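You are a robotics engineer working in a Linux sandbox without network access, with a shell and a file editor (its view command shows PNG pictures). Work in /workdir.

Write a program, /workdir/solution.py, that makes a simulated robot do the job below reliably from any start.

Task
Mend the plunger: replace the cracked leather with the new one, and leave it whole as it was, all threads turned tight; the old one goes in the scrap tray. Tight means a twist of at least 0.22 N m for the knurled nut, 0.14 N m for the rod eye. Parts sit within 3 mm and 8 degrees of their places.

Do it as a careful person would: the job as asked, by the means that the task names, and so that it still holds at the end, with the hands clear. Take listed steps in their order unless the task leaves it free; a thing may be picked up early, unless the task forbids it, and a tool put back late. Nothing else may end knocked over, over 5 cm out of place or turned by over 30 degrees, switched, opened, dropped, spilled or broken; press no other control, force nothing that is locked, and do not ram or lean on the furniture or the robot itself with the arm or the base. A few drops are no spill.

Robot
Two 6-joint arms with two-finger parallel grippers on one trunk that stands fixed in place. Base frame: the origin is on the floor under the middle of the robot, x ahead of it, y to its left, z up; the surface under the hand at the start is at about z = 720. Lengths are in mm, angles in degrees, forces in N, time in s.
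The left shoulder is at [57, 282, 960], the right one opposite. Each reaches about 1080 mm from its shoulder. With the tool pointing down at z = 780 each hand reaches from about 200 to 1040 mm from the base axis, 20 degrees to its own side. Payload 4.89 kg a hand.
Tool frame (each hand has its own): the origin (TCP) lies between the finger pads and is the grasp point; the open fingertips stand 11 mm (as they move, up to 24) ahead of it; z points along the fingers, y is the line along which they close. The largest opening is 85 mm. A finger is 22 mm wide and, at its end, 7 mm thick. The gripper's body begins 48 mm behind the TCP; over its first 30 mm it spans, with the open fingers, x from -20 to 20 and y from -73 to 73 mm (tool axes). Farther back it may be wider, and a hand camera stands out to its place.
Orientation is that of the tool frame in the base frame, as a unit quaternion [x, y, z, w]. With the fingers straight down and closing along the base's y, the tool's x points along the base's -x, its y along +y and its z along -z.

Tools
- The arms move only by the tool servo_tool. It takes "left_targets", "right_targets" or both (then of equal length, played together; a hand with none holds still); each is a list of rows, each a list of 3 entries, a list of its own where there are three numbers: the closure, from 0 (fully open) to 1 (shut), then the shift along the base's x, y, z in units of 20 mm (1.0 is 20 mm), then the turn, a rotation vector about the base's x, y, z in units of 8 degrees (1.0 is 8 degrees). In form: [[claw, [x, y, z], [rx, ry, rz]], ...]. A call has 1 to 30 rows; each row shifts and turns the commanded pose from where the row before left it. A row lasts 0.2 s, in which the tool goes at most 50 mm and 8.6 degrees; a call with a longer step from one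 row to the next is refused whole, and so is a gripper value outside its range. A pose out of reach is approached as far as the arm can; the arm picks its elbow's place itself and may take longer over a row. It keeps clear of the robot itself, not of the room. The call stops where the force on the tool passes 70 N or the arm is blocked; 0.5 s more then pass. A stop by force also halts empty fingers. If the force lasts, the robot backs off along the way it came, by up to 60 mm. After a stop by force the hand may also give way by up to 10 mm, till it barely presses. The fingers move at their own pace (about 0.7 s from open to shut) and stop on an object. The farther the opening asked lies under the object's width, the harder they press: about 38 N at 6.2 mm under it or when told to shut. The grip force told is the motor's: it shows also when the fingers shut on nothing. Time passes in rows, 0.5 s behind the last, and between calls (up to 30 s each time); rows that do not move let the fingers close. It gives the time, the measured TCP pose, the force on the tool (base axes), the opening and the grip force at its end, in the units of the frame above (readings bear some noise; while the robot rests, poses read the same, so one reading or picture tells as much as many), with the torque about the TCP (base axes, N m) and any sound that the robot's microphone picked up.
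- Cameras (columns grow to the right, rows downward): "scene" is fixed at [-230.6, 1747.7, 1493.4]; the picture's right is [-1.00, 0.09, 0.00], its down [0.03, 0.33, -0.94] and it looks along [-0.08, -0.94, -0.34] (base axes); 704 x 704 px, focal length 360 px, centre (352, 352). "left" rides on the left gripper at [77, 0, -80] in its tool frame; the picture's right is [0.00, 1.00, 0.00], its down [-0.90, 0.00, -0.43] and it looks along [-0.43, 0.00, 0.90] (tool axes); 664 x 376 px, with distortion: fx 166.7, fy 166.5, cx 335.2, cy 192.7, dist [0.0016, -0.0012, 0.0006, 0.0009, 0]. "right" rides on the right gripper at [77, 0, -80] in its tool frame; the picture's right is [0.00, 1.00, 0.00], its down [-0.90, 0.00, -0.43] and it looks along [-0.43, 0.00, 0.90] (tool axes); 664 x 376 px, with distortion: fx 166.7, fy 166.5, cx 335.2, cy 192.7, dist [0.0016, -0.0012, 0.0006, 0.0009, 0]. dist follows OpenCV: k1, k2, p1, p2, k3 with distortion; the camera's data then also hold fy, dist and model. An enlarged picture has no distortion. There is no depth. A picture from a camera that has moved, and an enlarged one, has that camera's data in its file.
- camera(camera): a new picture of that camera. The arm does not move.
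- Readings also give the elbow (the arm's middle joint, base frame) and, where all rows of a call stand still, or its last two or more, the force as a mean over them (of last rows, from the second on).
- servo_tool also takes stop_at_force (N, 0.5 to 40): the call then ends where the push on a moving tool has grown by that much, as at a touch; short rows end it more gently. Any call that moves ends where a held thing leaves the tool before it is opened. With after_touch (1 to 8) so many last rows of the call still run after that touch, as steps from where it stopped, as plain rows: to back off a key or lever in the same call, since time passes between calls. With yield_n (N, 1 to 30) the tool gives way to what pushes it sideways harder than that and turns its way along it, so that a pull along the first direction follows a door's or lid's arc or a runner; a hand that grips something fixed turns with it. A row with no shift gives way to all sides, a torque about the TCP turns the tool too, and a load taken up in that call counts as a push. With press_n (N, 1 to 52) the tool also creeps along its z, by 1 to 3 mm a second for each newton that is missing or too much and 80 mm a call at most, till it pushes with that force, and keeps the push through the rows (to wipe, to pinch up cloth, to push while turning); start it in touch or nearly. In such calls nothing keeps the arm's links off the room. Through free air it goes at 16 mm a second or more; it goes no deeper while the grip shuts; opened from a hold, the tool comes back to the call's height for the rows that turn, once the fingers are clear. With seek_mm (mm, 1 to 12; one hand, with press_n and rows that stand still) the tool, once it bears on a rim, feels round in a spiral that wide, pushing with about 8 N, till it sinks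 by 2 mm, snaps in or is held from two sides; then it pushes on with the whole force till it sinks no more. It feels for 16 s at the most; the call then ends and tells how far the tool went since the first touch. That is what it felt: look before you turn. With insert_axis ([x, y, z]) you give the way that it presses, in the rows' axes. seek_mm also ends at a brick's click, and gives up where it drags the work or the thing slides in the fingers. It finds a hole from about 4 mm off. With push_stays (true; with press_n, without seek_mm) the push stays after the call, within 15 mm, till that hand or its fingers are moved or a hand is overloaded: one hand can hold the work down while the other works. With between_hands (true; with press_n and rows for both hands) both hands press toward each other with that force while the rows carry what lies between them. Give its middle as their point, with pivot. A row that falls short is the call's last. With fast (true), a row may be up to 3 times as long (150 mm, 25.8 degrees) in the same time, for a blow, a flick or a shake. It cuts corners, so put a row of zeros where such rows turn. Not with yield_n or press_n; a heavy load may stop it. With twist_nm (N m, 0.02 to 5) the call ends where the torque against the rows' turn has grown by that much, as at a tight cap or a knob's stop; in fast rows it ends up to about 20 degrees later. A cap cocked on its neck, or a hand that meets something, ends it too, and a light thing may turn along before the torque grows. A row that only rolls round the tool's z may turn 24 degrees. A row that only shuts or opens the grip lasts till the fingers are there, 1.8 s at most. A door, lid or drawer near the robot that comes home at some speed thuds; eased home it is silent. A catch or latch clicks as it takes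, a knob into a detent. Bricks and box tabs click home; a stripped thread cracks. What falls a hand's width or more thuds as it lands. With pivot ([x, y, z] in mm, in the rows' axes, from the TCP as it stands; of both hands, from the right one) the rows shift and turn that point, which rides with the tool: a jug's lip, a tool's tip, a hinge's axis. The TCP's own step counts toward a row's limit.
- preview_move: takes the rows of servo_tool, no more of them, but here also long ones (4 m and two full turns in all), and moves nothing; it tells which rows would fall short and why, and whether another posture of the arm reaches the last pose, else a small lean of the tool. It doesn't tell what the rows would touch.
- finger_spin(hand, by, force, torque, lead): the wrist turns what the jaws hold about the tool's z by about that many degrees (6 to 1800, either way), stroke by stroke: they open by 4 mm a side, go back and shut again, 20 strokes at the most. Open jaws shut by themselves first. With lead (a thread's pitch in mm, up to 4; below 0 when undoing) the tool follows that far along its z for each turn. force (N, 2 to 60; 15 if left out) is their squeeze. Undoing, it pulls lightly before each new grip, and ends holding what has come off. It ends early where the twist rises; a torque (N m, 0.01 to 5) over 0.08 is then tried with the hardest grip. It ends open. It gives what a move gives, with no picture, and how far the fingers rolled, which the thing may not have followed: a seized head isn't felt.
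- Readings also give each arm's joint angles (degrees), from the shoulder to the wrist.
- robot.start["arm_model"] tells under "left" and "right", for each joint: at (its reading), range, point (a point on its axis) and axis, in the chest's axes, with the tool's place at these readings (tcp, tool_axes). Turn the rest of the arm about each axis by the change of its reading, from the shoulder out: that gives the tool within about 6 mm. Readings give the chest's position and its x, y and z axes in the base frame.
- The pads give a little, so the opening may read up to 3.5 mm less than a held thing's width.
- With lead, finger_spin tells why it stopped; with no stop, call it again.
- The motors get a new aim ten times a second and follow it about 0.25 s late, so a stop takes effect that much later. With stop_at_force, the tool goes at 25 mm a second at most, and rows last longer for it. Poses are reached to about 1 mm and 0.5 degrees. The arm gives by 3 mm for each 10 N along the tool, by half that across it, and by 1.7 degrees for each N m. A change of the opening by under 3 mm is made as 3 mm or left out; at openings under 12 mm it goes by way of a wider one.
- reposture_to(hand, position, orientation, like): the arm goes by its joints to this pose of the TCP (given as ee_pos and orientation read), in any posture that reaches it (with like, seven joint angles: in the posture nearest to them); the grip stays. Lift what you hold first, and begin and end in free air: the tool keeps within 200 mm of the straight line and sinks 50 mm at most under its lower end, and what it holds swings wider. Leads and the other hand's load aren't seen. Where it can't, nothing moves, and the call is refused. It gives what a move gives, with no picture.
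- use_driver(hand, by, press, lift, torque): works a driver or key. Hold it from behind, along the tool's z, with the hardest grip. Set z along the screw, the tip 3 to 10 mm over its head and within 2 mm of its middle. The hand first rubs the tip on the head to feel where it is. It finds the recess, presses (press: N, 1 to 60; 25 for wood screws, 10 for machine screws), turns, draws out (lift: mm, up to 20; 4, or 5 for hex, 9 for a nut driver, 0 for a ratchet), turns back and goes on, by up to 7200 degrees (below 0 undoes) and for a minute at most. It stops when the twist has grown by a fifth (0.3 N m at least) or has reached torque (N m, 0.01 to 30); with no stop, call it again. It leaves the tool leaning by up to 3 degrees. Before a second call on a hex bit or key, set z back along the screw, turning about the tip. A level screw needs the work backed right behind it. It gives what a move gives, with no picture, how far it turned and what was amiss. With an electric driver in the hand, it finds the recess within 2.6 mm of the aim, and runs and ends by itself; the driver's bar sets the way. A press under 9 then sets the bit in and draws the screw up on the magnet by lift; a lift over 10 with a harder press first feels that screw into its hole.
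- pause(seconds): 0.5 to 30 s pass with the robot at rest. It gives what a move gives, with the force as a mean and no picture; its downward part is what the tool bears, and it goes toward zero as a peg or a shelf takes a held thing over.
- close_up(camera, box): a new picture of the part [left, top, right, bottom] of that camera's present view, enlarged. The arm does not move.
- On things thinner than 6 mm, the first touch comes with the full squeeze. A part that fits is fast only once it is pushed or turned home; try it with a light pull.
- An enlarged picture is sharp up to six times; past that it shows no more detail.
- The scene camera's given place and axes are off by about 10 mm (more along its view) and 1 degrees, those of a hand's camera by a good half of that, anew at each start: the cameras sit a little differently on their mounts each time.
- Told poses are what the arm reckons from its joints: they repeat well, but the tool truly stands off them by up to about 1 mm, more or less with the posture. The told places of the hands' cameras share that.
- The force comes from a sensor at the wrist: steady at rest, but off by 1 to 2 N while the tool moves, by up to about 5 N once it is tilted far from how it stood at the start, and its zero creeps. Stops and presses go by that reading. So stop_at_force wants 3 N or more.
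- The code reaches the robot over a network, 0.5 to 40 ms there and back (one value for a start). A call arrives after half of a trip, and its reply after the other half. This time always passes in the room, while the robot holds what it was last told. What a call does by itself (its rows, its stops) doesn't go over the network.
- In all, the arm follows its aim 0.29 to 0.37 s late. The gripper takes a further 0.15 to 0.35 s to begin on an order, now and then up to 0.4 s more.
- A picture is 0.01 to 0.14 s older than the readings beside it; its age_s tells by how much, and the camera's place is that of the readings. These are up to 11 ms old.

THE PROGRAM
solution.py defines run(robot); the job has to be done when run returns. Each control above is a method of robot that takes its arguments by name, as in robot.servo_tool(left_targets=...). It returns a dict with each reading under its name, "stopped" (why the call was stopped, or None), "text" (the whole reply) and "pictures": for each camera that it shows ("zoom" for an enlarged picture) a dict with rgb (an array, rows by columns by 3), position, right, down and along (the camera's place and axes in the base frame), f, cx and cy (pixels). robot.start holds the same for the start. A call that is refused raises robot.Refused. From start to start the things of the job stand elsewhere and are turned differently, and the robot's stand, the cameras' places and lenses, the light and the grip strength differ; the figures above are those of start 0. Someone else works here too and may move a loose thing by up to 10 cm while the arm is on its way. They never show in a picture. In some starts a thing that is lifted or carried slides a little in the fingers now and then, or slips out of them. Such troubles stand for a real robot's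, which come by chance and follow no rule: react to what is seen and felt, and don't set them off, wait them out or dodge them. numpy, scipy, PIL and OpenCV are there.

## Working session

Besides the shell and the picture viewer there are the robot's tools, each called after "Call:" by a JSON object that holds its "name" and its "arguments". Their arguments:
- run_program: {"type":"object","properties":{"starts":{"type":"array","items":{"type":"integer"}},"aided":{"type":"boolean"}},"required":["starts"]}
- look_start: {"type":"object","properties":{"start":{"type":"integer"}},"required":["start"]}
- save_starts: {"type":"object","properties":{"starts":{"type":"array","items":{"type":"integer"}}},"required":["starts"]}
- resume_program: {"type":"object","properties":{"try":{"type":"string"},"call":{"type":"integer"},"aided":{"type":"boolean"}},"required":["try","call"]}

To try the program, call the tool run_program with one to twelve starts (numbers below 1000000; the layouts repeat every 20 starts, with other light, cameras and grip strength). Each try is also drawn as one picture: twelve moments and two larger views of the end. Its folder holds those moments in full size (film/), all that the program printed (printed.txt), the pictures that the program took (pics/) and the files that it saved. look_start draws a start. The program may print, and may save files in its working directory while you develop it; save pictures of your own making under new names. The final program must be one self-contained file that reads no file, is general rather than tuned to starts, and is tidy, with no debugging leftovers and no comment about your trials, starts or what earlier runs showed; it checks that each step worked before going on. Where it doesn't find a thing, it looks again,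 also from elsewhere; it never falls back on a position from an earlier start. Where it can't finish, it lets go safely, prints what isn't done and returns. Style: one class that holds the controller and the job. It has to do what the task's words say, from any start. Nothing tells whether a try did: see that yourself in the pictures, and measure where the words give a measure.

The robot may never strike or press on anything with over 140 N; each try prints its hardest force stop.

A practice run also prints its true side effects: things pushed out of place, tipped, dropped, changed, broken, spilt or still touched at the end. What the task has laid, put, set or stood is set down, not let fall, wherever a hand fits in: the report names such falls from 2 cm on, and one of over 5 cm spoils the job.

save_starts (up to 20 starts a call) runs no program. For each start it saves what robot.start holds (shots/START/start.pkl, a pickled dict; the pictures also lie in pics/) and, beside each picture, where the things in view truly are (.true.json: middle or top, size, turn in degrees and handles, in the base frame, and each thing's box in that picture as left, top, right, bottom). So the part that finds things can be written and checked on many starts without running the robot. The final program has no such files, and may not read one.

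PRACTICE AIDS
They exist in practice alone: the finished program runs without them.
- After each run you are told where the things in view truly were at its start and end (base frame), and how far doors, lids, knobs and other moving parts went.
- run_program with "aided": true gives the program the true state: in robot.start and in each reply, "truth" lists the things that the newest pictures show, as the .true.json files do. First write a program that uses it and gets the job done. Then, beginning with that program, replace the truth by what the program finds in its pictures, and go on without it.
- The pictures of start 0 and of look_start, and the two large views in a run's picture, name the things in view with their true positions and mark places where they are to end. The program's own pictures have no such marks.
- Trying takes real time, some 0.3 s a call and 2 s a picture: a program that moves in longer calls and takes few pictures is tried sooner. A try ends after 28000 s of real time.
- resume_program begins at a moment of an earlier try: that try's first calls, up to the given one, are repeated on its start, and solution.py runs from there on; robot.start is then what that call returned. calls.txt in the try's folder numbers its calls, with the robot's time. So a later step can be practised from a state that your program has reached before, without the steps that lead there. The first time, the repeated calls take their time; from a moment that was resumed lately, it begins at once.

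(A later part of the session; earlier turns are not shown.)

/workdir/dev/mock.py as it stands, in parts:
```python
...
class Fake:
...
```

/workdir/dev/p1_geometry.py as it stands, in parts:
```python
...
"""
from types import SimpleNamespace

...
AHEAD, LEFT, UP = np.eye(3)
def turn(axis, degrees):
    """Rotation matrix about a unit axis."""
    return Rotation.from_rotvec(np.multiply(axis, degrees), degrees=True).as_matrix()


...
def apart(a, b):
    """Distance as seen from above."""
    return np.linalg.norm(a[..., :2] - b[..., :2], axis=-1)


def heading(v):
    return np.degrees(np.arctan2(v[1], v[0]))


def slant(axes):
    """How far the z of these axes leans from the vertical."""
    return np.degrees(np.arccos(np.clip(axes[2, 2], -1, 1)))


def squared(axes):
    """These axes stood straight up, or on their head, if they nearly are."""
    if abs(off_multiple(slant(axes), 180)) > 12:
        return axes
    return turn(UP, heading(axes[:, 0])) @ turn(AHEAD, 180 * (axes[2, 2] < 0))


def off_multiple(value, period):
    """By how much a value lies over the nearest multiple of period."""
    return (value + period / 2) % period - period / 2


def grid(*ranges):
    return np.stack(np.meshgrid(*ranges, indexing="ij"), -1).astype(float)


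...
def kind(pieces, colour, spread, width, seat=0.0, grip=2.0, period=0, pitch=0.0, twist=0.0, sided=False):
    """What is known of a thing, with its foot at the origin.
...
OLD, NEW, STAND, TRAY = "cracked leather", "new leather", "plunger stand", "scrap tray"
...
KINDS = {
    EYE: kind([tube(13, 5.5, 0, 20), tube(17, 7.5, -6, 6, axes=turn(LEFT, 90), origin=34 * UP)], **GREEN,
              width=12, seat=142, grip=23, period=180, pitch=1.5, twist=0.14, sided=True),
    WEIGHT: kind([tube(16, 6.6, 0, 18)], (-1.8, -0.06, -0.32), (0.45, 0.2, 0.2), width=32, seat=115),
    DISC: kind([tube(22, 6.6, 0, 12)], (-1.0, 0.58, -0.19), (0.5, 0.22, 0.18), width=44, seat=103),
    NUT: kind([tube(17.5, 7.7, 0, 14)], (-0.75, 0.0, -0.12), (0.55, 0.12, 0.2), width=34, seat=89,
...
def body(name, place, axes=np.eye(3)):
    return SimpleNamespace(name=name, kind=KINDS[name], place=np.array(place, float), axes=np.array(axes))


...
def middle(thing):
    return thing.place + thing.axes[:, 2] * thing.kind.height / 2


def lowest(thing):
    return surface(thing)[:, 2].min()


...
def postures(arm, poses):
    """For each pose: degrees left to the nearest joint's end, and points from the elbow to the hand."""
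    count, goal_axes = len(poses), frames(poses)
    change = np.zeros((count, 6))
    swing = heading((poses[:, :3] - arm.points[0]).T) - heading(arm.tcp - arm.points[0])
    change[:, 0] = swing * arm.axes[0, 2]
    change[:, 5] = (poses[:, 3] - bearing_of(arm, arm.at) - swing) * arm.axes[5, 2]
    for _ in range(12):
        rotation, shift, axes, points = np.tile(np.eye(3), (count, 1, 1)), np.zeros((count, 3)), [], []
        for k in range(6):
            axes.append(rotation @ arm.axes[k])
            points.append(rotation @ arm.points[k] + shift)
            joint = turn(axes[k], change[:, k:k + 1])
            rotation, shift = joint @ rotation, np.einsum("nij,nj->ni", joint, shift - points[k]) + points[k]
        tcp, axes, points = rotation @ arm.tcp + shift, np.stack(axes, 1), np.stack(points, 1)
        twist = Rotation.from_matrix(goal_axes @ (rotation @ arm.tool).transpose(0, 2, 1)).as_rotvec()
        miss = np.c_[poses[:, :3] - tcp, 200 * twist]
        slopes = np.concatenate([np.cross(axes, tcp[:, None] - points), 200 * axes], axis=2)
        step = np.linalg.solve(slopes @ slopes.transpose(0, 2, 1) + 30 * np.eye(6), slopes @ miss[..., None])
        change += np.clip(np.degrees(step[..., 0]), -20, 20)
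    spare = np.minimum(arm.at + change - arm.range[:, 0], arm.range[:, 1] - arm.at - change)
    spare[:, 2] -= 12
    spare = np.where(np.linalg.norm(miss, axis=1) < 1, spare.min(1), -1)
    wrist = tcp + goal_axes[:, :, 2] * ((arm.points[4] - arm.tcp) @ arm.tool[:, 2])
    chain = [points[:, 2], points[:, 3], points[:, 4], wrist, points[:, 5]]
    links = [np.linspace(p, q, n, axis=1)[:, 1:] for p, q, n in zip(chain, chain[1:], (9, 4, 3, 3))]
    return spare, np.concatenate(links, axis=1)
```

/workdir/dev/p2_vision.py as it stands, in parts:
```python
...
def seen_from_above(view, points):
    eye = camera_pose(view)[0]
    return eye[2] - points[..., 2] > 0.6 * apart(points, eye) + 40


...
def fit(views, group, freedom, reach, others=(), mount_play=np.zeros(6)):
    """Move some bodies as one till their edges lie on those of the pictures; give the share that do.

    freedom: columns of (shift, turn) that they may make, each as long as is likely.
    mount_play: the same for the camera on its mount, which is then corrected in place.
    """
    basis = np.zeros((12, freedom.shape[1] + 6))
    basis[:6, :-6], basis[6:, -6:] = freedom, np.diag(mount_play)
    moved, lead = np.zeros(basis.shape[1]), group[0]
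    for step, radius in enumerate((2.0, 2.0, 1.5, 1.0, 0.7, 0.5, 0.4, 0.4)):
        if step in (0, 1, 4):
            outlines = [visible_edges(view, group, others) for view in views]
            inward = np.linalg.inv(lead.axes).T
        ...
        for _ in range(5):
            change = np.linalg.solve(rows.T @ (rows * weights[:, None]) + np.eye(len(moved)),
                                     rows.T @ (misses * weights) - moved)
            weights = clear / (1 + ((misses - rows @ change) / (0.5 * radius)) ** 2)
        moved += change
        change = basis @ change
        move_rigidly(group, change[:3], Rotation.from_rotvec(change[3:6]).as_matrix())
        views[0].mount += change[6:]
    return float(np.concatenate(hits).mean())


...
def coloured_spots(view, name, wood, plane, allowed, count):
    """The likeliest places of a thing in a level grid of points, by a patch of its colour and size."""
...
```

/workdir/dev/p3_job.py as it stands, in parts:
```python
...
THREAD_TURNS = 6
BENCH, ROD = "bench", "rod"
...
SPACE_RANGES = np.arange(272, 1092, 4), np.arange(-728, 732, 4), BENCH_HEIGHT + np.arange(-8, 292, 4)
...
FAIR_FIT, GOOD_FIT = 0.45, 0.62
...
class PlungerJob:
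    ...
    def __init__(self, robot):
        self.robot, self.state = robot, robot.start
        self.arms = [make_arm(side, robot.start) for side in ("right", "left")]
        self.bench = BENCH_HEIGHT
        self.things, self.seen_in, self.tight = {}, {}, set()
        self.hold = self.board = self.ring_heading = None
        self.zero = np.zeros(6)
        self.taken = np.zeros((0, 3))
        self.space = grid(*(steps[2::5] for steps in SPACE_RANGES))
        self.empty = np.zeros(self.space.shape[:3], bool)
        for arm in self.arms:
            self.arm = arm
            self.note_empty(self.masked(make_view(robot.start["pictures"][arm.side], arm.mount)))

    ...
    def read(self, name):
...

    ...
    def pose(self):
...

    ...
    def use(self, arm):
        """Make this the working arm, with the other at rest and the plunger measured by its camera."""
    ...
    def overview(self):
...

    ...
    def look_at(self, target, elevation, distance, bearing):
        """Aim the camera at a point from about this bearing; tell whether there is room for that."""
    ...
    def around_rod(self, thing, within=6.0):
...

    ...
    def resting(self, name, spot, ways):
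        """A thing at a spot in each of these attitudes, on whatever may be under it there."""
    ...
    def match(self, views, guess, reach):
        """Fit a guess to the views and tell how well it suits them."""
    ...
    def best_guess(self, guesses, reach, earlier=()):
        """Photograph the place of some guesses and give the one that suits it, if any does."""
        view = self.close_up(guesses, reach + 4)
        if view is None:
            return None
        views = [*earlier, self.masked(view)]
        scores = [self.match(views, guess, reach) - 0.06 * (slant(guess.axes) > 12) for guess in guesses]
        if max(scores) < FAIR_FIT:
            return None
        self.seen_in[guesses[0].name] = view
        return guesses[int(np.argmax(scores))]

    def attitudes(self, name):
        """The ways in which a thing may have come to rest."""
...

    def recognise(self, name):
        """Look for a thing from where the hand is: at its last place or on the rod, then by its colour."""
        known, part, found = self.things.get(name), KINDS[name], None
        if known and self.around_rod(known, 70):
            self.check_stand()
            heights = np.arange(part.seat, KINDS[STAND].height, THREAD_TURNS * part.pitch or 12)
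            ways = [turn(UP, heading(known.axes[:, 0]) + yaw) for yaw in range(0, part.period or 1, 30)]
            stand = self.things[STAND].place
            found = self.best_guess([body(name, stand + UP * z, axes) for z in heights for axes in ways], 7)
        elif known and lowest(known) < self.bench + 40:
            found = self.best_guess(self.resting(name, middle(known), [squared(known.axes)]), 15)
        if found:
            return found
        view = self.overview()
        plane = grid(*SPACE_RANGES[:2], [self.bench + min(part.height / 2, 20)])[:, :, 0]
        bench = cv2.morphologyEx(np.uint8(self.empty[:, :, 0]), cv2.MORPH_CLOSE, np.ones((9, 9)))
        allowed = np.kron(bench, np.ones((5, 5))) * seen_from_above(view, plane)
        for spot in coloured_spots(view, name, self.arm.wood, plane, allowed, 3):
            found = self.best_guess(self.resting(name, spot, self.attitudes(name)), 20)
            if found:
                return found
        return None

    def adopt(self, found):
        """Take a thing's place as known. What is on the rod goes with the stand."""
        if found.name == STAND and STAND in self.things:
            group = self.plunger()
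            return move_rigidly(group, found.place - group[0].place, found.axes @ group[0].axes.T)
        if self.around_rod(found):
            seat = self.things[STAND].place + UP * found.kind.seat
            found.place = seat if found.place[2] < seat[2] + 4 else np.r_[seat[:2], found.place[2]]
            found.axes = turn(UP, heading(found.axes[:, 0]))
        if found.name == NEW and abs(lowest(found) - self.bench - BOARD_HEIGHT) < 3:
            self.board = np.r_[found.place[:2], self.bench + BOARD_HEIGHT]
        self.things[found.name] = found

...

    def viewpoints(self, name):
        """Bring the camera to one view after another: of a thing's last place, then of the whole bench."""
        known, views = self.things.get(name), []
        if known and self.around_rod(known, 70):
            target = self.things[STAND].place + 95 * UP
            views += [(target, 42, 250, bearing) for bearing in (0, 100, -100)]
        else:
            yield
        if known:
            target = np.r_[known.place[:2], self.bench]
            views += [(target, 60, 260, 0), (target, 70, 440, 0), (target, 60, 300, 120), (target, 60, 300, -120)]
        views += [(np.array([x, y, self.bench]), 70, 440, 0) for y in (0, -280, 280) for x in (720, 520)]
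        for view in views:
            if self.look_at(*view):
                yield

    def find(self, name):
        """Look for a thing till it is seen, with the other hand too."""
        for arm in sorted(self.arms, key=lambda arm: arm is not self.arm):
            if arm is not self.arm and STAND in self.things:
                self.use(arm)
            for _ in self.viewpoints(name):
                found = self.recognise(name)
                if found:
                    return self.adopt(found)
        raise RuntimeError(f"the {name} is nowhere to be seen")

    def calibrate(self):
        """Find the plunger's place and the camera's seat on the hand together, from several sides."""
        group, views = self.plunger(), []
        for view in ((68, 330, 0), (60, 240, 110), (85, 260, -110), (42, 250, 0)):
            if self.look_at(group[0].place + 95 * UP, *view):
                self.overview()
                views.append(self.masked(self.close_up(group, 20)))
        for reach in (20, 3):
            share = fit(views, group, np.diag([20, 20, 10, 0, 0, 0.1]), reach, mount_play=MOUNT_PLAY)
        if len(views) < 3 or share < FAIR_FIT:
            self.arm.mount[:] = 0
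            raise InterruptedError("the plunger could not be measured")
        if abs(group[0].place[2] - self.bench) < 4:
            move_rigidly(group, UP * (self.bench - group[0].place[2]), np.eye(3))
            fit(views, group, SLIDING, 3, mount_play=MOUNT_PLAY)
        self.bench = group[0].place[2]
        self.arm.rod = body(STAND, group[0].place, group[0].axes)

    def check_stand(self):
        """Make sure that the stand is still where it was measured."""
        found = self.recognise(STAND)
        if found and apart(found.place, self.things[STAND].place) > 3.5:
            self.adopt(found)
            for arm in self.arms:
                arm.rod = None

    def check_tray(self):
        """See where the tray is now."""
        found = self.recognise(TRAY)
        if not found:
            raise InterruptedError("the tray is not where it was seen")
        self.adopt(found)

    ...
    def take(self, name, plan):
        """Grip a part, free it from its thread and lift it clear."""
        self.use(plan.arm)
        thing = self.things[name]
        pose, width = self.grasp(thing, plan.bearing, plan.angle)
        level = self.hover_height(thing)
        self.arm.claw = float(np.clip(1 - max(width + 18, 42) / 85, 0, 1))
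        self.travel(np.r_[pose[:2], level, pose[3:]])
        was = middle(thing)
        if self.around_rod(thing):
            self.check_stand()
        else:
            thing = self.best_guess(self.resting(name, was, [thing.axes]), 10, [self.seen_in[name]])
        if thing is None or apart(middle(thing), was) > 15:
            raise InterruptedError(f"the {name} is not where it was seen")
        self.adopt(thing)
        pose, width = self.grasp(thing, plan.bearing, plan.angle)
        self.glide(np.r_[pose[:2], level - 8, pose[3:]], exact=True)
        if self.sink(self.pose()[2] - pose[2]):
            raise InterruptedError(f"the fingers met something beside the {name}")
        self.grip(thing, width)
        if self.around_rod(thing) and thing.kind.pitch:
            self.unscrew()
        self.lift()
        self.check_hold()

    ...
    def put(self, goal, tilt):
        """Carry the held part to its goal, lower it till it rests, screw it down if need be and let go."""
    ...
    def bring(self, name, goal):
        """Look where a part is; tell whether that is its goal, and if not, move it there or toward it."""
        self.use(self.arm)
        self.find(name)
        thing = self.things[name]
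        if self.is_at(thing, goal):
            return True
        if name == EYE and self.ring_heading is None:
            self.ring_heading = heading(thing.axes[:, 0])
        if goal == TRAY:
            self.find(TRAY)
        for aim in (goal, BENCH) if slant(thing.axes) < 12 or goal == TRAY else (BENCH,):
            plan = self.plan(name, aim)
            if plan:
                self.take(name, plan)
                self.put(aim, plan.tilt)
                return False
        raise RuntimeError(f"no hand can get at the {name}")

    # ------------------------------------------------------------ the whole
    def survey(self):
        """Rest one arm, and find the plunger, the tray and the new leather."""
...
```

```bash
cd /workdir && cat dev/mock.py && cat dev/hooks.py && cat dev/build.py
```

```text
"""Crude offline stand-in for the robot: only for finding logic errors."""
import pickle, json, sys, re, types, numpy as np, cv2
from scipy.spatial.transform import Rotation as Rot
src = open('/workdir/dev/core.py').read()
src = src.replace("return SimpleNamespace(edges=edges, contains=contains,", "return SimpleNamespace(mesh=('l', outline, axes, origin), edges=edges, contains=contains,")
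src = src.replace("return SimpleNamespace(edges=lambda eye:", "return SimpleNamespace(mesh=('b', outline, half, 0), edges=lambda eye:")
src = src.replace("    wrist = tcp +", "    postures.joints = arm.at + change\n    wrist = tcp +")
C = types.ModuleType('core'); exec(compile(src, 'core.py', 'exec'), C.__dict__)
UP = C.UP; WOOD = np.array([4.86, .31, .45])
def rgb_of(t):
    m, a, b = t; g = m + (b - a) / 3
    return np.exp([g + a, g, g - b]) - 12
def quads(piece):
    k, o, a, org = piece.mesh; Q = []
    for p, q in zip(o, np.roll(o, -1, 0)):
        n = int(np.linalg.norm(q - p) / 6) + 1
        for u, v in zip(np.linspace(p, q, n + 1), np.linspace(p, q, n + 1)[1:]):
            if k == 'l':
                t = np.linspace(0, 2 * np.pi, 33); ring = lambda w: np.c_[w[0] * np.cos(t), w[0] * np.sin(t), np.full(33, w[1])] @ a.T + org
                A, B = ring(u), ring(v); Q += list(np.stack([A[:-1], A[1:], B[1:], B[:-1]], 1))
            elif q is not o[0] and not np.allclose(q, o[0]):
                c = np.array([[1, 1], [-1, 1], [-1, -1], [1, -1], [1, 1]]); ring = lambda w: np.c_[c * (a - w[0]), np.full(5, w[1])]
                A, B = ring(u), ring(v); Q += list(np.stack([A[:-1], A[1:], B[1:], B[:-1]], 1))
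    if k == 'b': Q.append(np.c_[np.array([[1, 1], [-1, 1], [-1, -1], [1, -1]]) * (a - o[-1, 0]), np.full(4, o[-1, 1])])
    return np.array(Q)
MESH = {n: [quads(p) for p in k.pieces] for n, k in C.KINDS.items()}
class Refused(Exception): pass
class Fake:
    Refused = Refused
    def __init__(s, start, seed=0, slip=0., move=0.):
        s.rng = np.random.default_rng(seed); s.slip, s.mv = slip, move
        d = pickle.load(open(f'/workdir/shots/{start}/start.pkl', 'rb')); T = {}
        for c in ('left', 'right', 'scene'):
            for t in json.load(open(f'/workdir/shots/{start}/pics/000_{c}.true.json'))['things']: T[t['name']] = t
        S = np.r_[T['cracked leather']['centre'][:2], 720.]; yaw = T['cracked leather']['yaw']; s.S = S
        s.th = {C.STAND: C.body(C.STAND, S, C.turn(UP, yaw + 90))}
        for n in (C.OLD, *C.ABOVE_LEATHER): s.th[n] = C.body(n, S + UP * C.KINDS[n].seat, C.turn(UP, yaw + 90))
        s.th[C.NEW] = C.body(C.NEW, np.r_[T['new leather']['centre'][:2], 730.]); s.board = s.th[C.NEW].place.copy()
        s.th[C.TRAY] = C.body(C.TRAY, np.r_[T['scrap tin']['top'][:2], 720.], C.turn(UP, T['scrap tin']['yaw']))
        sg = -np.sign(yaw); s.leaf = S + sg * np.array([250, -310, 0]); s.sg = sg
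        s.thread = {C.EYE: 0., C.NUT: 0.}
        s.arms = {h: C.make_arm(h, d) for h in ('left', 'right')}
        s.p = {h: np.array(d[h + '_ee_pos']) for h in s.arms}; s.R = {h: Rot.from_quat(d[h + '_orientation']).as_matrix() for h in s.arms}
        s.az = {h: 0. for h in s.arms}; s.op = {h: 85. for h in s.arms}; s.held = {h: None for h in s.arms}
        s.F = {h: np.zeros(6) for h in s.arms}; s.t = 0; s.calls = 0; s.pics = 0; s.wind = 0; s.events = []
        s.mount = {h: np.r_[s.rng.normal(0, 3.5, 3), s.rng.normal(0, .008, 3)] for h in s.arms}
        s.start = dict(d, **s.reply()); s.start['pictures'] = {h: s.camera(h)['pictures'][h] for h in s.arms}
    def pose(s, h): R = s.R[h]; return np.r_[s.p[h], s.az[h], np.degrees(np.arctan2(R[2, 0], -R[2, 2]))]
    def reply(s, stopped=None):
        r = dict(stopped=stopped, text='', t=round(s.t, 1))
        for h in s.arms:
            spare, _ = C.postures(s.arms[h], s.pose(h)[None]); q = C.postures.joints[0]
            if spare[0] < -0.5: s.note('OUT OF REACH', h, s.pose(h).round(), q.round())
            r.update({h + '_ee_pos': s.p[h].round(1).tolist(), h + '_orientation': Rot.from_matrix(s.R[h]).as_quat().round(4).tolist(), h + '_opening': s.op[h],
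                      h + '_ft_force': s.F[h][:3].tolist(), h + '_moment': s.F[h][3:].tolist(), h + '_joint angles': np.insert(q, 2, 0).tolist(), h + '_finger_force': 0})
        return r
    def note(s, *a): s.events.append(a); print('   [mock %.0f]' % s.t, *a)
    def floor(s, t):
        if C.apart(t.place, s.S) < 4 and C.slant(t.axes) < 8 and t.place[2] > 760:
            if t.name in s.thread: return t.place[2]
            return 720 + t.kind.seat + 6 * t.kind.pitch
        m = C.middle(t)
        if C.apart(m, s.S) < 22: return 874
        on = lambda n: np.all(np.abs((m - s.th[n].place) @ s.th[n].axes)[:2] < C.KINDS[n].skin.max(0)[:2])
        return 720 + max(24 * on(C.STAND), 4 * on(C.TRAY), 10 * (C.apart(m, s.board) < 55))
    def drop(s, t, slip):
        fall = C.lowest(t) - s.floor(t)
        if fall > 3 and not slip: s.note('FALL', t.name, round(fall, 1))
        if C.apart(t.place, s.S) < 4 and C.lowest(t) > 760 and C.slant(t.axes) < 8: t.place[2] -= fall; return
        axes, spot = t.axes, C.middle(t)
        if fall > 60:
            axes = C.turn(UP, s.rng.uniform(0, 360)) @ C.turn(C.LEFT, s.rng.choice([0, 90, 180 if t.name in (C.NEW, C.OLD) else 90]))
            for k in range(100):
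                spot = C.middle(t) + s.rng.normal(0, 20 + k, 3); e = np.abs(spot - s.S)[:2] - [55, 65]
                if (e.max() > t.kind.size or (e.max() < -8 and C.apart(spot, s.S) > 20 + t.kind.size)) and all(o is t or o.name == C.STAND or o.place[2] > 760 or C.apart(spot, C.middle(o)) > o.kind.size + t.kind.size for o in s.th.values()): break
        n = C.laid(t.name, axes, np.r_[spot[:2], 720]); t.place, t.axes = n.place, n.axes; t.place[2] += s.floor(t) - 720
        if slip: s.note('SLIP', t.name, 'to', C.middle(t).round(), 'slant', round(C.slant(t.axes)))
    def servo_tool(s, left_targets=None, right_targets=None, stop_at_force=None, twist_nm=None, pivot=None, **kw):
        h = 'left' if left_targets else 'right'; rows = left_targets or right_targets; s.calls += 1; s.t += .5
        assert 1 <= len(rows) <= 30; json.dumps([rows, pivot]); m0 = s.F[h][5]
        for claw, d, w in rows:
            d, w = np.array(d) * 20, np.array(w) * 8; s.t += max(.2, np.linalg.norm(d) / 25 if stop_at_force else 0)
            pure = np.linalg.norm(np.cross(w, s.R[h][:, 2])) < .4 and np.linalg.norm(d) < 1
            if np.linalg.norm(d) > 50 or np.linalg.norm(w) > (24 if pure else 8.6): raise Refused('row too long %s %s' % (d, w))
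            want = 85 * (1 - claw); H = s.held[h]
            if abs(want - s.op[h]) > 3 and not (H and want < s.op[h]) and not np.any(d) and not np.any(w): s.t += .9
            if H and want > s.op[h]:
                s.held[h] = None; s.F[h][:] = 0; s.wind = 0; t = H[0]; H = None
                if t.name not in s.thread: s.drop(t, False)
            if not H:
                if want < s.op[h] - 1:
                    for t in s.th.values():
                        L = (C.surface(t) - s.p[h]) @ s.R[h]; tip = C.fingertip(min(t.kind.width, 60))
                        L = L[(np.abs(L[:, 0]) < 11) & (L[:, 2] < tip - 1) & (L[:, 2] > tip - 38) & (np.abs(L[:, 1]) < s.op[h] / 2)]
                        if t.kind.seat and len(L) > 8 and np.ptp(L[:, 1]) > want:
                            if t.name == C.EYE and C.slant(t.axes) < 10:
                                a = C.off_multiple(C.heading(s.R[h][:, 1]) - C.heading(t.axes[:, 0]), 180); t.axes = C.turn(UP, a) @ t.axes
                                if t.name in s.thread: s.thread[t.name] += a
                                want = 12.
                            else: want = round(float(np.ptp(L[:, 1])), 1)
                            if t.name not in s.thread: t.place = t.place - s.R[h][:, 1] * ((C.middle(t) - s.p[h]) @ s.R[h][:, 1])
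                            H = s.held[h] = [t, (t.place - s.p[h]) @ s.R[h], s.R[h].T @ t.axes]; break
                s.op[h] = want
            Q = C.turn(w, 1); old = s.p[h].copy()
            if pivot is not None: pv = np.array(pivot); d = d + pv - Q @ pv; pivot = Q @ pv
            s.p[h] = s.p[h] + d; s.R[h] = Q @ s.R[h]; s.az[h] += C.off_multiple(C.heading(s.R[h][:, 1]) - 90 - s.az[h], 360)
            if H:
                t = H[0]; goal = s.p[h] + s.R[h] @ H[1]; k = t.kind
                if t.name not in s.thread and k.pitch and C.apart(goal, s.S) < 3.5 and goal[2] < 720 + k.seat + 6 * k.pitch + .01 and goal[2] > 790 and w[2] < -1: s.thread[t.name] = 2160.
                if t.name in s.thread:
                    a = s.thread[t.name] + w[2] - s.wind; s.wind = max(-a, 0); s.thread[t.name] = a = max(a, 0)
                    t.place = s.S + UP * (k.seat + a / 360 * k.pitch); t.axes = s.R[h] @ H[2]
                    s.F[h][2] = 2.3 * (t.place[2] - goal[2]); s.F[h][5] = (max(1 - a / 20, 0) * k.twist / .6 + .2 * s.wind + .02) if w[2] <= 0 else 0
                    if a > 2160: del s.thread[t.name]
                    if twist_nm and w[2] < 0 and s.F[h][5] - m0 > twist_nm: return s.reply('torque grew')
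                    continue
                t.place, t.axes = goal, s.R[h] @ H[2]; pen = s.floor(t) - C.lowest(t); s.F[h][2] = 2.3 * max(pen, 0) - .8
                if pen > 0:
                    if stop_at_force and d[2] < 0: s.p[h][2] += pen; t.place[2] += pen; s.F[h][2] = 0; return s.reply('force')
                    if pen > 4: s.note('RAM', t.name, pen, t.place.round())
                    t.place[2] += pen
                elif pen < -15 and s.rng.random() < s.slip * np.linalg.norm(d) / 300:
                    s.held[h] = None; s.op[h] = 0; s.drop(t, True); return s.reply('the held thing left the tool')
            elif s.mv and s.rng.random() < s.mv * np.linalg.norm(d) / 1000:
                loose = [t for t in s.th.values() if t.name != C.STAND and t.place[2] < 740 and t.name != C.OLD and (t.name != C.TRAY or s.th[C.OLD].place[2] > 760)]
                if loose:
                    t = min(loose, key=lambda t: C.apart(t.place, s.p[h]))
                    for _ in range(30):
                        q = t.place + np.r_[s.rng.uniform(-70, 70, 2), 0]
                        if np.linalg.norm(q - s.p[h]) > 100 and q[0] > 400 and all(o is t or o.place[2] > 760 or C.apart(q, o.place) > min(o.kind.size, 90) + t.kind.size + 10 for o in s.th.values()) and not np.all(np.abs(q - s.leaf)[:2] < np.array([100, 210]) + t.kind.size):
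                            t.place = q
                            if t.name != C.TRAY: t.place[2] += s.floor(t) - C.lowest(t)
                            s.note('MOVED', t.name, q.round()); break
            for t in s.th.values():
                if H and t is H[0] or np.linalg.norm(C.middle(t) - s.p[h]) > 260: continue
                L = (C.surface(t) - s.p[h]) @ s.R[h]; L[:, 1] = np.abs(L[:, 1])
                g = [C.box_gaps(L, lo, hi) for lo, hi, _ in C.hand_boxes(s.op[h], s.op[h])]
                if min(g) < -.3:
                    if stop_at_force and d[2] < 0: s.p[h] = old; s.note('touch', t.name, int(np.argmin(g))); return s.reply('force')
                    s.note('HIT', t.name, np.round(g, 1), s.pose(h).round())
        return s.reply()
    def render(s, h, f, cx, cy):
        a = s.arms[h]; E0, A0 = s.p[h] + s.R[h] @ a.camera_place, s.R[h] @ a.camera_axes
        E, A = E0 + A0 @ s.mount[h][:3], A0 @ Rot.from_rotvec(s.mount[h][3:]).as_matrix(); s.pics += 1
        im = np.zeros((376 * 2, 664 * 2, 3), np.uint8); im[:] = (130, 60, 45)
        def draw(Q, col, sort=True):
            N = C.unit(np.cross(Q[:, 2] - Q[:, 0], Q[:, 3] - Q[:, 1])); P = (Q - E) @ A; sh = .8 + .3 * (N @ [.3, .3, .9])
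            ok = (P[..., 2].min(1) > 5) & ((((Q[:, 0] - E) * N).sum(1) < 0) | (not sort))
            U = ((P[..., :2] / np.maximum(P[..., 2:], 1) * f + [cx, cy] + .5) * 2 - .5) * 16; ok &= np.abs(U).max((1, 2)) < 3e6
            col = np.broadcast_to(col, (len(Q), 3))
            for i in (np.argsort(-np.linalg.norm(P.mean(1), axis=1)) if sort else range(len(Q))):
                if ok[i]: cv2.fillConvexPoly(im, U[i].astype(np.int32), np.clip(col[i] * (sh[i] if sort else 1), 0, 255).tolist(), 8, 4)
        def flat(x0, x1, y0, y1, z, n=1):
            X, Y = np.linspace(x0, x1, n + 1), np.linspace(y0, y1, n + 1)
            return np.array([[[X[i], Y[j], z], [X[i + 1], Y[j], z], [X[i + 1], Y[j + 1], z], [X[i], Y[j + 1], z]] for i in range(n) for j in range(n)])
        draw(flat(330, 1060, s.S[1] - 580, s.S[1] + 580, 720, 20), rgb_of(WOOD), False)
        draw(flat(s.board[0] - 50, s.board[0] + 50, s.board[1] - 50, s.board[1] + 50, 730), rgb_of(WOOD + [.12, 0, 0]), False)
        L = flat(s.leaf[0] - 96, s.leaf[0] + 96, s.leaf[1] - 210, s.leaf[1] + 210, 721, 8); draw(L, (225, 215, 200), False)
        L[..., 2] = 853 + s.sg * (L[..., 0] - s.leaf[0]) * 265 / 193; draw(L, (235, 225, 205), False)
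        Qs, cs = [], []
        for t in s.th.values():
            for i, Q in enumerate(MESH[t.name]):
                col = rgb_of(WOOD + (C.KINDS[C.FOLLOWER].colour if t.name == C.STAND and i == 2 else t.kind.colour)); Q = Q @ t.axes.T + t.place
                if t.kind.pieces[i].mesh[0] == 'b': draw(Q[-1:], col * 1.07, False); draw(Q[:-1], col)
                else: Qs.append(Q); cs.append(np.tile(col, (len(Q), 1)))
        draw(np.concatenate(Qs), np.concatenate(cs))
        for lo, hi, _ in C.hand_boxes(s.op[h], s.op[h])[:3]:
            for sd in (-1, 1):
                P = (C.box_corners(lo, hi) * [1, sd, 1] @ s.R[h].T + s.p[h] - E) @ A
                cv2.fillConvexPoly(im, cv2.convexHull(((P[:, :2] / P[:, 2:] * f + [cx, cy]) * 2).astype(np.int32)), (25, 25, 28))
        im = np.clip(cv2.resize(im, (664, 376), interpolation=cv2.INTER_AREA) + s.rng.normal(0, 1, (376, 664, 3)), 0, 255).astype(np.uint8)
        return dict(rgb=im, position=E0, right=A0[:, 0], down=A0[:, 1], along=A0[:, 2], f=f, cx=cx, cy=cy)
    def camera(s, camera):
        K = s.arms[camera].lens; return dict(pictures={camera: s.render(camera, K[0, 0], K[0, 2], K[1, 2])})
    def close_up(s, camera, box):
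        K = s.arms[camera].lens; l, t, r, b = box; assert r > l and b > t; k = min(6, 664 / (r - l), 376 / (b - t))
        return dict(pictures=dict(zoom=s.render(camera, K[0, 0] * k, 332 + (K[0, 2] - (l + r) / 2) * k, 188 + (K[1, 2] - (t + b) / 2) * k)))
    def verdict(s):
        ok = all(C.apart(s.th[n].place, s.S) < 3 and abs(s.th[n].place[2] - 720 - C.KINDS[n].seat) < 2 and C.slant(s.th[n].axes) < 8 for n in (C.NEW, *C.ABOVE_LEATHER))
        ok &= all(s.thread.get(n, 99) < 3 for n in (C.EYE, C.NUT)) and C.apart(C.middle(s.th[C.OLD]), s.th[C.TRAY].place) < 40
        return 'ok' if ok else 'FAILED', 't', round(s.t), 'calls', s.calls, 'pics', s.pics, 'ring', round(C.heading(s.th[C.EYE].axes[:, 0]))
if __name__ == '__main__':
    import time, os
    a = sys.argv[1:]; slip = float(os.environ.get('SLIP', 0)); mv = float(os.environ.get('MOVE', 0))
    class J(C.PlungerJob):
        def plan(s, name, goal):
            p = super().plan(name, goal)
            if os.environ.get('V'): print('%5.0f plan' % s.robot.t, name, goal, p and (p.arm.side, round(p.cost, 2), round(p.bearing), p.angle, p.tilt))
            return p
        def match(s, views, guess, reach):
            r = super().match(views, guess, reach)
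            if os.environ.get('V') == '2': print('      match', guess.name, round(r, 2), (guess.place - s.robot.th[guess.name].place).round(1), round(C.slant(guess.axes)))
            return r
    for n in a:
        t0 = time.time(); r = Fake(int(n) % 20, int(n), slip, mv); j = J(r); j.mend(); print('START', n, *r.verdict(), 'real', round(time.time() - t0), flush=True)
import sys as _sys, time as _time, traceback as _tb
from PIL import Image as _Image
_fit = fit
_LOG = open("log.txt", "w", buffering=1)
_JOB = None
def _f(v, n=1): return np.round(np.array(v, float), n).tolist()
def log(*a): print("%6.1f" % (_JOB.state.get("t", 0) if _JOB else 0), *a, file=_LOG)
def _overlay(view, group, others, name):
    im = np.clip(np.exp(view.log) - 12, 0, 255).astype(np.uint8)
    try:
        for x, y in project(view, visible_edges(view, group, others)[0]).round().astype(int): im[y, x] = (0, 255, 255)
    except Exception: pass
    im[view.hidden > 0] //= 2
    _Image.fromarray(im).save(name, quality=85)
def fit(views, group, freedom, reach, others=(), mount_play=np.zeros(6)):
    was = group[0].place.copy()
    r = _fit(views, group, freedom, reach, others, mount_play)
    who = _sys._getframe(1).f_code.co_name
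    if who != "match":
        log("  fit", who, group[0].name, round(r, 2), "moved", _f(group[0].place - was), _JOB.err(group[0]), _f(views[0].mount, 4) if who == "calibrate" else "")
        for k, v in enumerate(views): _JOB.n += 1; _overlay(v, group, others, "ov_%03d_%s_%s.jpg" % (_JOB.n, who, group[0].name.split()[-1]))
    return r
class Dev(PlungerJob):
    n = 0; truth = {}
    def __init__(self, robot):
        global _JOB
        self.state = robot.start; _JOB = self
        super().__init__(robot)
        for name in ("camera", "close_up"):
            def wrap(call):
                def f(**kw):
                    r = call(**kw); self.keep(r); return r
                return f
            try: setattr(robot, name, wrap(getattr(robot, name)))
            except Exception as e: log("no wrap", e)
    def keep(self, r):
        for t in r.get("truth") or []: self.truth[t["name"]] = t
    def err(self, thing):
        t = self.truth.get(thing.name)
        if not t or "centre" not in t: return "at %s" % _f(thing.place)
        return "err %s slant %.1f/%s" % (_f(middle(thing) - t["centre"]), slant(thing.axes), t.get("tilt"))
    def send(self, steps, **options):
        who = [_sys._getframe(k).f_code.co_name for k in (2, 1)]
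        try: return super().send(steps, **options)
        finally:
            self.keep(self.state); s = self.state
            log("    %s>%s" % tuple(who), self.arm.side[0], len(steps), _f(np.sum(steps, 0)), "->", _f(self.pose()), "F", _f(self.load()[:3]), "M", _f(self.load()[3:], 2),
                "op", s[self.arm.side + "_opening"], s["stopped"] or "", *[v for k, v in s.items() if "sound" in k and v])
    def match(self, views, guess, reach):
        r = super().match(views, guess, reach)
        others = [t for n, t in self.things.items() if n != guess.name]
        self.tried.append((r, guess, views[-1], others, colour_match(views[-1], guess, others, self.arm.wood)))
        return r
    def best_guess(self, guesses, reach, earlier=()):
        self.tried = []; t0 = _time.process_time()
        r = super().best_guess(guesses, reach, earlier)
        if self.tried:
            s, g, v, o, c = max(self.tried, key=lambda x: x[0]); self.n += 1
            log("  guess", g.name, "#%d" % self.n, "n", len(self.tried), "score", _f(sorted([x[0] for x in self.tried])[::-1][:3], 2), "colour %.2f" % c, self.err(g), "OK" if r else "REJECTED", "cpu %.1f" % (_time.process_time() - t0))
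            _overlay(v, [g], o, "ov_%03d_guess_%s.jpg" % (self.n, g.name.split()[-1]))
        else: log("  guess", guesses[0].name, "not in view")
        return r
    def plan(self, name, goal):
        t0 = _time.process_time(); p = super().plan(name, goal)
        log("PLAN", name, goal, p and (p.arm.side, _f([p.cost, p.bearing, p.angle, p.tilt], 2)), "cpu %.1f" % (_time.process_time() - t0))
        return p
    def let_go(self):
        log("TROUBLE", _sys.exc_info()[1]); return super().let_go()
    def release(self):
        thing = self.things[self.hold.name]; super().release(); log("RELEASED", thing.name, self.err(thing))
def run(robot):
    job = Dev(robot)
    try: job.mend()
    except Exception: _tb.print_exc(file=_sys.stdout)
    log("END")
import sys
src = ''.join(open(f'/workdir/dev/{f}.py').read() for f in ('p1_geometry', 'p2_vision', 'p3_job'))
open('/workdir/dev/core.py', 'w').write(src)
for extra in sys.argv[1:]:
    src += '\n\n' + open(f'/workdir/dev/{extra}.py').read()
open('/workdir/solution.py', 'w').write(src)
compile(src, 'solution.py', 'exec')
print(len(src.splitlines()), 'lines')
```

```bash
cd /workdir && python3 dev/build.py && (V=2 timeout 500 python3 dev/mock.py 14 > /tmp/m14.txt 2>&1; grep -v 'match' /tmp/m14.txt; tail -50 /tmp/m14.txt)
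```

```text
1261 lines
   19 plan rod eye bench ('right', np.float64(-0.04), -90, 0, np.int64(0))
  118 plan valve weight bench ('right', np.float64(0.6), 0, 0, np.int64(0))
  141 plan valve disc bench ('right', np.float64(0.14), 0, 0, np.int64(0))
  167 plan knurled nut bench ('right', np.float64(0.68), -120, 0, np.int64(0))
  270 plan follower ring bench ('right', np.float64(0.72), -15, -35, np.int64(-35))
  297 plan cracked leather scrap tray ('right', np.float64(0.31), 0, -35, np.int64(-35))
  328 plan new leather rod ('right', np.float64(0.42), 90, -35, np.int64(-35))
  358 plan follower ring bench None
Giving up: no hand can get at the follower ring. Not done: follower ring to the rod; knurled nut to the rod; valve disc to the rod; valve weight to the rod; rod eye to the rod; cracked leather to the scrap tray
START 14 FAILED t 361 calls 168 pics 66 ring 90 real 35
      match follower ring 0.09 [-0.   0.  44.8] 0
      match follower ring 0.1 [ 0. -0. 64.] 0
      match follower ring 0.1 [-0.  -0.  64.2] 0
      match follower ring 0.07 [-0.  0. 86.] 0
  270 plan follower ring bench ('right', np.float64(0.72), -15, -35, np.int64(-35))
      match plunger stand 0.84 [ 0.1 -0.   0. ] 0
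      match follower ring 0.9 [ 0.3 -0.  -0. ] 0
      match plunger stand 0.85 [-0.  0.  0.] 0
      match cracked leather 0.81 [ 0.1 -0.  -0.1] 0
      match cracked leather 0.8 [ 0.  -0.  -0.1] 0
      match cracked leather 0.36 [-0.   0.1 15.2] 0
      match cracked leather 0.2 [-0.  -0.  23.1] 0
      match cracked leather 0.13 [-0.   0.  46.5] 0
      match cracked leather 0.1 [ 0.  -0.  63.9] 0
      match cracked leather 0.08 [-0.   0.  74.5] 0
      match cracked leather 0.08 [-0.   0.  74.8] 0
      match cracked leather 0.08 [  0.    0.  101.3] 0
      match scrap tray 0.79 [0.  0.2 0. ] 0
  297 plan cracked leather scrap tray ('right', np.float64(0.31), 0, -35, np.int64(-35))
      match plunger stand 0.85 [0.2 0.  0. ] 0
      match scrap tray 0.84 [0.2 0.  0. ] 0
      match cracked leather 0.83 [ 0.2  0.  -0. ] 0
      match new leather 0.7 [ 0.6  0.5 -1.2] 0
      match new leather 0.85 [-0. -0.  0.] 0
  328 plan new leather rod ('right', np.float64(0.42), 90, -35, np.int64(-35))
      match new leather 0.7 [-0.  0.  0.] 0
      match new leather 0.84 [-0.   0.1  0. ] 0
      match plunger stand 0.88 [-0.   0.2  0. ] 0
      match plunger stand 0.84 [-0.  0.  0.] 0
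      match new leather 0.8 [ 0.1 -0.  -0.1] 0
      match new leather 0.8 [ 0.   0.  -0.1] 0
      match new leather 0.34 [-0.  -0.  15.2] 0
      match new leather 0.16 [-0.   0.1 22.5] 0
      match new leather 0.12 [ 0.   0.1 46.6] 0
      match new leather 0.09 [ 0.   0.1 63.1] 0
      match new leather 0.07 [ 0.   0.1 74.7] 0
      match new leather 0.07 [-0.   0.1 74.9] 0
      match new leather 0.0 [0.000e+00 1.000e-01 1.015e+02] 0
      match follower ring 0.42 [2.689e+02 1.735e+02 2.000e-01] 2
      match follower ring 0.51 [248.3 149.5  23. ] 90
      match follower ring 0.0 [250.  159.8  23. ] 90
      match follower ring 0.0 [258.  138.2  23. ] 90
      match follower ring 0.0 [259.6 157.2  23. ] 90
      match follower ring 0.29 [294.2 137.8  23. ] 90
      match follower ring 0.57 [275.1 137.3  23. ] 90
      match follower ring 0.0 [275.9 144.4  23. ] 90
      match follower ring 0.0 [278.9 146.9  23. ] 90
  358 plan follower ring bench None
Giving up: no hand can get at the follower ring. Not done: follower ring to the rod; knurled nut to the rod; valve disc to the rod; valve weight to the rod; rod eye to the rod; cracked leather to the scrap tray
START 14 FAILED t 361 calls 168 pics 66 ring 90 real 35
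```

```bash
cd /workdir && python3 - <<'EOF'
import re
p='dev/p3_job.py'; s=open(p).read()
a=s.index('    def recognise(self, name):'); b=s.index('    def adopt(self, found):')
s=s[:a]+'''    def see_again(self, name):
        """Look for a thing at its last place, or anywhere along the rod, from where the hand is."""
        known, part = self.things.get(name), KINDS[name]
        if known and self.around_rod(known, 70):
            self.check_stand()
            heights = np.arange(part.seat, KINDS[STAND].height, THREAD_TURNS * part.pitch or 12)
            ways = [turn(UP, heading(known.axes[:, 0]) + yaw) for yaw in range(0, part.period or 1, 30)]
            stand = self.things[STAND].place
            return self.best_guess([body(name, stand + UP * z, axes) for z in heights for axes in ways], 7)
        if known and lowest(known) < self.bench + 40:
            return self.best_guess(self.resting(name, middle(known), [squared(known.axes)]), 15)
        return None

    def search(self, name):
        """Look for a thing by its colour, all over the bench that is in view; give the best match."""
        view, best = self.overview(), None
        plane = grid(*SPACE_RANGES[:2], [self.bench + min(KINDS[name].height / 2, 20)])[:, :, 0]
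        bench = cv2.morphologyEx(np.uint8(self.empty[:, :, 0]), cv2.MORPH_CLOSE, np.ones((9, 9)))
        allowed = np.kron(bench, np.ones((5, 5))) * seen_from_above(view, plane)
        for spot in coloured_spots(view, name, self.arm.wood, plane, allowed, 3):
            found = self.best_guess(self.resting(name, spot, self.attitudes(name)), 20)
            if found and (best is None or found.score > best.score):
                best = found
            if best and best.score > GOOD_FIT:
                break
        return best

    def confirm(self, found):
        """Look at a newly found part from near by, as one picture can deceive."""
        if found is None or not found.kind.seat:
            return found
        aside = 90 if apart(self.pose(), found.place) < 150 else 0
        if not self.look_at(middle(found), 60, 240, off_multiple(self.pose()[3] + aside, 180)):
            return found
        self.overview()
        guesses = self.resting(found.name, middle(found), [found.axes, *self.attitudes(found.name)])
        return self.best_guess(guesses, 12, [found.view])

'''+s[b:]
s=s.replace('''        scores = [self.match(views, guess, reach) - 0.06 * (slant(guess.axes) > 12) for guess in guesses]
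        if max(scores) < FAIR_FIT:
            return None
        self.seen_in[guesses[0].name] = view
        return guesses[int(np.argmax(scores))]
''','''        for guess in guesses:
            guess.view, guess.score = view, self.match(views, guess, reach) - 0.06 * (slant(guess.axes) > 12)
        best = max(guesses, key=lambda guess: guess.score)
        return best if best.score > FAIR_FIT else None
''')
s=s.replace("self.things, self.seen_in, self.tight = {}, {}, set()","self.things, self.tight = {}, set()")
s=s.replace("[self.seen_in[name]])","[thing.view])")
a=s.index('    def viewpoints(self, name):'); b=s.index('    def calibrate(self):')
s=s[:a]+'''    def viewpoints(self, name):
        """Bring the camera to one view after another: of a thing's last place, then of the whole bench."""
        known, views = self.things.get(name), []
        if known and self.around_rod(known, 70):
            target = self.things[STAND].place + 95 * UP
            views += [(target, 42, 250, bearing) for bearing in (0, 100, -100)]
        if known:
            target = np.r_[known.place[:2], self.bench]
            views += [(target, 60, 260, 0), (target, 70, 440, 0), (target, 60, 300, 120), (target, 60, 300, -120)]
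        else:
            yield
        views += [(np.array([x, y, self.bench]), 70, 440, 0) for y in (0, -280, 280) for x in (720, 520)]
        for view in views:
            if self.look_at(*view):
                yield

    def find(self, name):
        """Look for a thing till it is seen, with the other hand too."""
        found = name in self.things and not self.around_rod(self.things[name], 70) and self.see_again(name)
        if found:
            return self.adopt(found)
        for arm in sorted(self.arms, key=lambda arm: arm is not self.arm):
            if arm is not self.arm and STAND in self.things:
                self.use(arm)
            for _ in self.viewpoints(name):
                found = self.see_again(name) or self.confirm(self.search(name))
                if found:
                    return self.adopt(found)
        raise RuntimeError(f"the {name} is nowhere to be seen")

'''+s[b:]
s=s.replace("found = self.recognise(STAND)","found = self.see_again(STAND) or self.search(STAND)")
s=s.replace("found = self.recognise(TRAY)","found = self.see_again(TRAY) or self.search(TRAY)")
s=s.replace('''        for aim in (goal, BENCH) if slant(thing.axes) < 12 or goal == TRAY else (BENCH,):
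            plan = self.plan(name, aim)
            if plan:
                self.take(name, plan)
                self.put(aim, plan.tilt)
                return False
        raise RuntimeError(f"no hand can get at the {name}")
''','''        for _ in chain([None], self.viewpoints(name)):
            self.overview()
            for aim in (goal, BENCH) if slant(thing.axes) < 12 or goal == TRAY else (BENCH,):
                plan = self.plan(name, aim)
                if plan:
                    self.take(name, plan)
                    self.put(aim, plan.tilt)
                    return False
        raise RuntimeError(f"no hand can get at the {name}")
''')
open(p,'w').write(s)
p='dev/p1_geometry.py'; s=open(p).read()
s=s.replace("from types import SimpleNamespace","from itertools import chain\nfrom types import SimpleNamespace")
s=s.replace('''    chain = [points[:, 2], points[:, 3], points[:, 4], wrist, points[:, 5]]
    links = [np.linspace(p, q, n, axis=1)[:, 1:] for p, q, n in zip(chain, chain[1:], (9, 4, 3, 3))]''','''    knees = [points[:, 2], points[:, 3], points[:, 4], wrist, points[:, 5]]
    links = [np.linspace(p, q, n, axis=1)[:, 1:] for p, q, n in zip(knees, knees[1:], (9, 4, 3, 3))]''').replace("knees","bends")
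open(p,'w').write(s)
p='dev/p2_vision.py'; s=open(p).read()
s=s.replace("    return float(np.concatenate(hits).mean())","    return float(min(np.concatenate(hits).mean(), hits[-1].mean()))")
s=s.replace('''give the share that do.

    freedom''','''give the share that do.

    The share is never more than that in the last picture.
    freedom''')
open(p,'w').write(s)
EOF
grep -n "recognise\|seen_in" dev/p*.py; python3 dev/build.py; (V=1 timeout 560 python3 dev/mock.py 14 > /tmp/a.txt 2>&1 & V=1 timeout 560 python3 dev/mock.py 3 > /tmp/b.txt 2>&1; wait); cat /tmp/a.txt /tmp/b.txt
```

```text
1282 lines
   21 plan rod eye bench ('right', np.float64(-0.04), -90, 0, np.int64(0))
  120 plan valve weight bench ('right', np.float64(0.6), 0, 0, np.int64(0))
  144 plan valve disc bench ('right', np.float64(0.14), 0, 0, np.int64(0))
  169 plan knurled nut bench ('right', np.float64(0.68), -120, 0, np.int64(0))
  272 plan follower ring bench ('right', np.float64(0.71), -15, -35, np.int64(-35))
  299 plan cracked leather scrap tray ('right', np.float64(0.31), 0, -35, np.int64(-35))
  330 plan new leather rod ('right', np.float64(0.42), 90, -35, np.int64(-35))
  362 plan follower ring rod ('right', np.float64(0.26), 0, -35, np.int64(-35))
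  389 plan knurled nut rod ('right', np.float64(0.52), 7, 0, np.int64(0))
  508 plan valve disc rod ('right', np.float64(0.51), 0, 0, np.int64(0))
  531 plan valve weight rod ('right', np.float64(0.6), 0, 0, np.int64(0))
  553 plan rod eye rod ('right', np.float64(0.05), 0, 0, np.int64(0))
The plunger is mended, and the old leather lies in the scrap tray.
START 14 ok t 657 calls 323 pics 113 ring 178 real 59
Trying again: the right hand has no free way.
   29 plan rod eye bench ('right', np.float64(-0.04), -90, 0, np.int64(0))
  128 plan valve weight bench ('right', np.float64(0.6), 0, 0, np.int64(0))
  151 plan valve disc bench ('right', np.float64(0.14), 0, 0, np.int64(0))
  176 plan knurled nut bench ('right', np.float64(0.68), -120, 0, np.int64(0))
  279 plan follower ring bench ('right', np.float64(0.72), -15, -35, np.int64(-35))
  307 plan cracked leather scrap tray ('right', np.float64(0.31), 0, -35, np.int64(-35))
  338 plan new leather rod ('right', np.float64(0.44), 90, -35, np.int64(-35))
  371 plan follower ring rod ('right', np.float64(0.26), 0, -35, np.int64(-35))
  397 plan knurled nut rod ('right', np.float64(0.52), 7, 0, np.int64(0))
  517 plan valve disc rod ('right', np.float64(0.51), 0, 0, np.int64(0))
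  540 plan valve weight rod ('right', np.float64(0.6), 0, 0, np.int64(0))
  562 plan rod eye rod ('right', np.float64(0.05), 0, 0, np.int64(0))
The plunger is mended, and the old leather lies in the scrap tray.
START 3 ok t 666 calls 326 pics 113 ring 178 real 58
```

```bash
cd /workdir && python3 - <<'EOF'
p='dev/p3_job.py'; s=open(p).read()
s=s.replace("        if found and apart(found.place, self.things[STAND].place) > 3.5:","        if found and found.score > GOOD_FIT and apart(found.place, self.things[STAND].place) > 3.5:")
open(p,'w').write(s)
EOF
python3 dev/build.py; cat > dev/t9.py <<'EOF'
import sys, traceback; sys.path.insert(0,'dev')
import mock, numpy as np
C=mock.C
class J(C.PlungerJob):
    def travel(s, goal):
        print('travel', s.pose().round(), '->', np.round(goal)); super().travel(goal)
r=mock.Fake(3,3); j=J(r)
try: j.survey()
except Exception: traceback.print_exc()
print(r.S, r.leaf, r.th[C.NEW].place, r.th[C.TRAY].place)
EOF
python3 dev/t9.py
```

```text
1282 lines
travel [ 539.  251. 1136.   -0.    0.] -> [ 430.  330. 1150.    0.    0.]
travel [ 536. -164. 1114.   -0.   -0.] -> [ 714.   78. 1036.    0.    3.]
travel [ 714.   78. 1036.   -0.    3.] -> [780.  43. 949. 110.  -5.]
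travel [780.  43. 949. 110.  -5.] -> [ 760.   59.  972. -110.   20.]
[750.  70. 720.] [500. 380. 720.] [712. 278. 730.] [ 658. -307.  720.]Traceback (most recent call last):
  File "/workdir/dev/t9.py", line 8, in <module>
    try: j.survey()
         ~~~~~~~~^^
  File "core.py", line 1259, in survey
    self.look_at(stand.place, 68, 440, 0)
    ^^^^^^^^^^^^^^^^
  File "core.py", line 886, in calibrate
    self.overview()
    ~~~~~~~~~~~~~^^
  File "core.py", line 740, in look_at
    return costs.min() < BLOCKED
        ^^^^^^^^^^^^^^^^^^^^^^^^
  File "/workdir/dev/t9.py", line 6, in travel
    print('travel', s.pose().round(), '->', np.round(goal)); super().travel(goal)
                                                             ~~~~~~~~~~~~~~^^^^^^
  File "core.py", line 589, in travel
    for corner in corners[1:]:
        ^^^^^^^^^^^^^^^^^^^^^^
InterruptedError: the right hand has no free way
```

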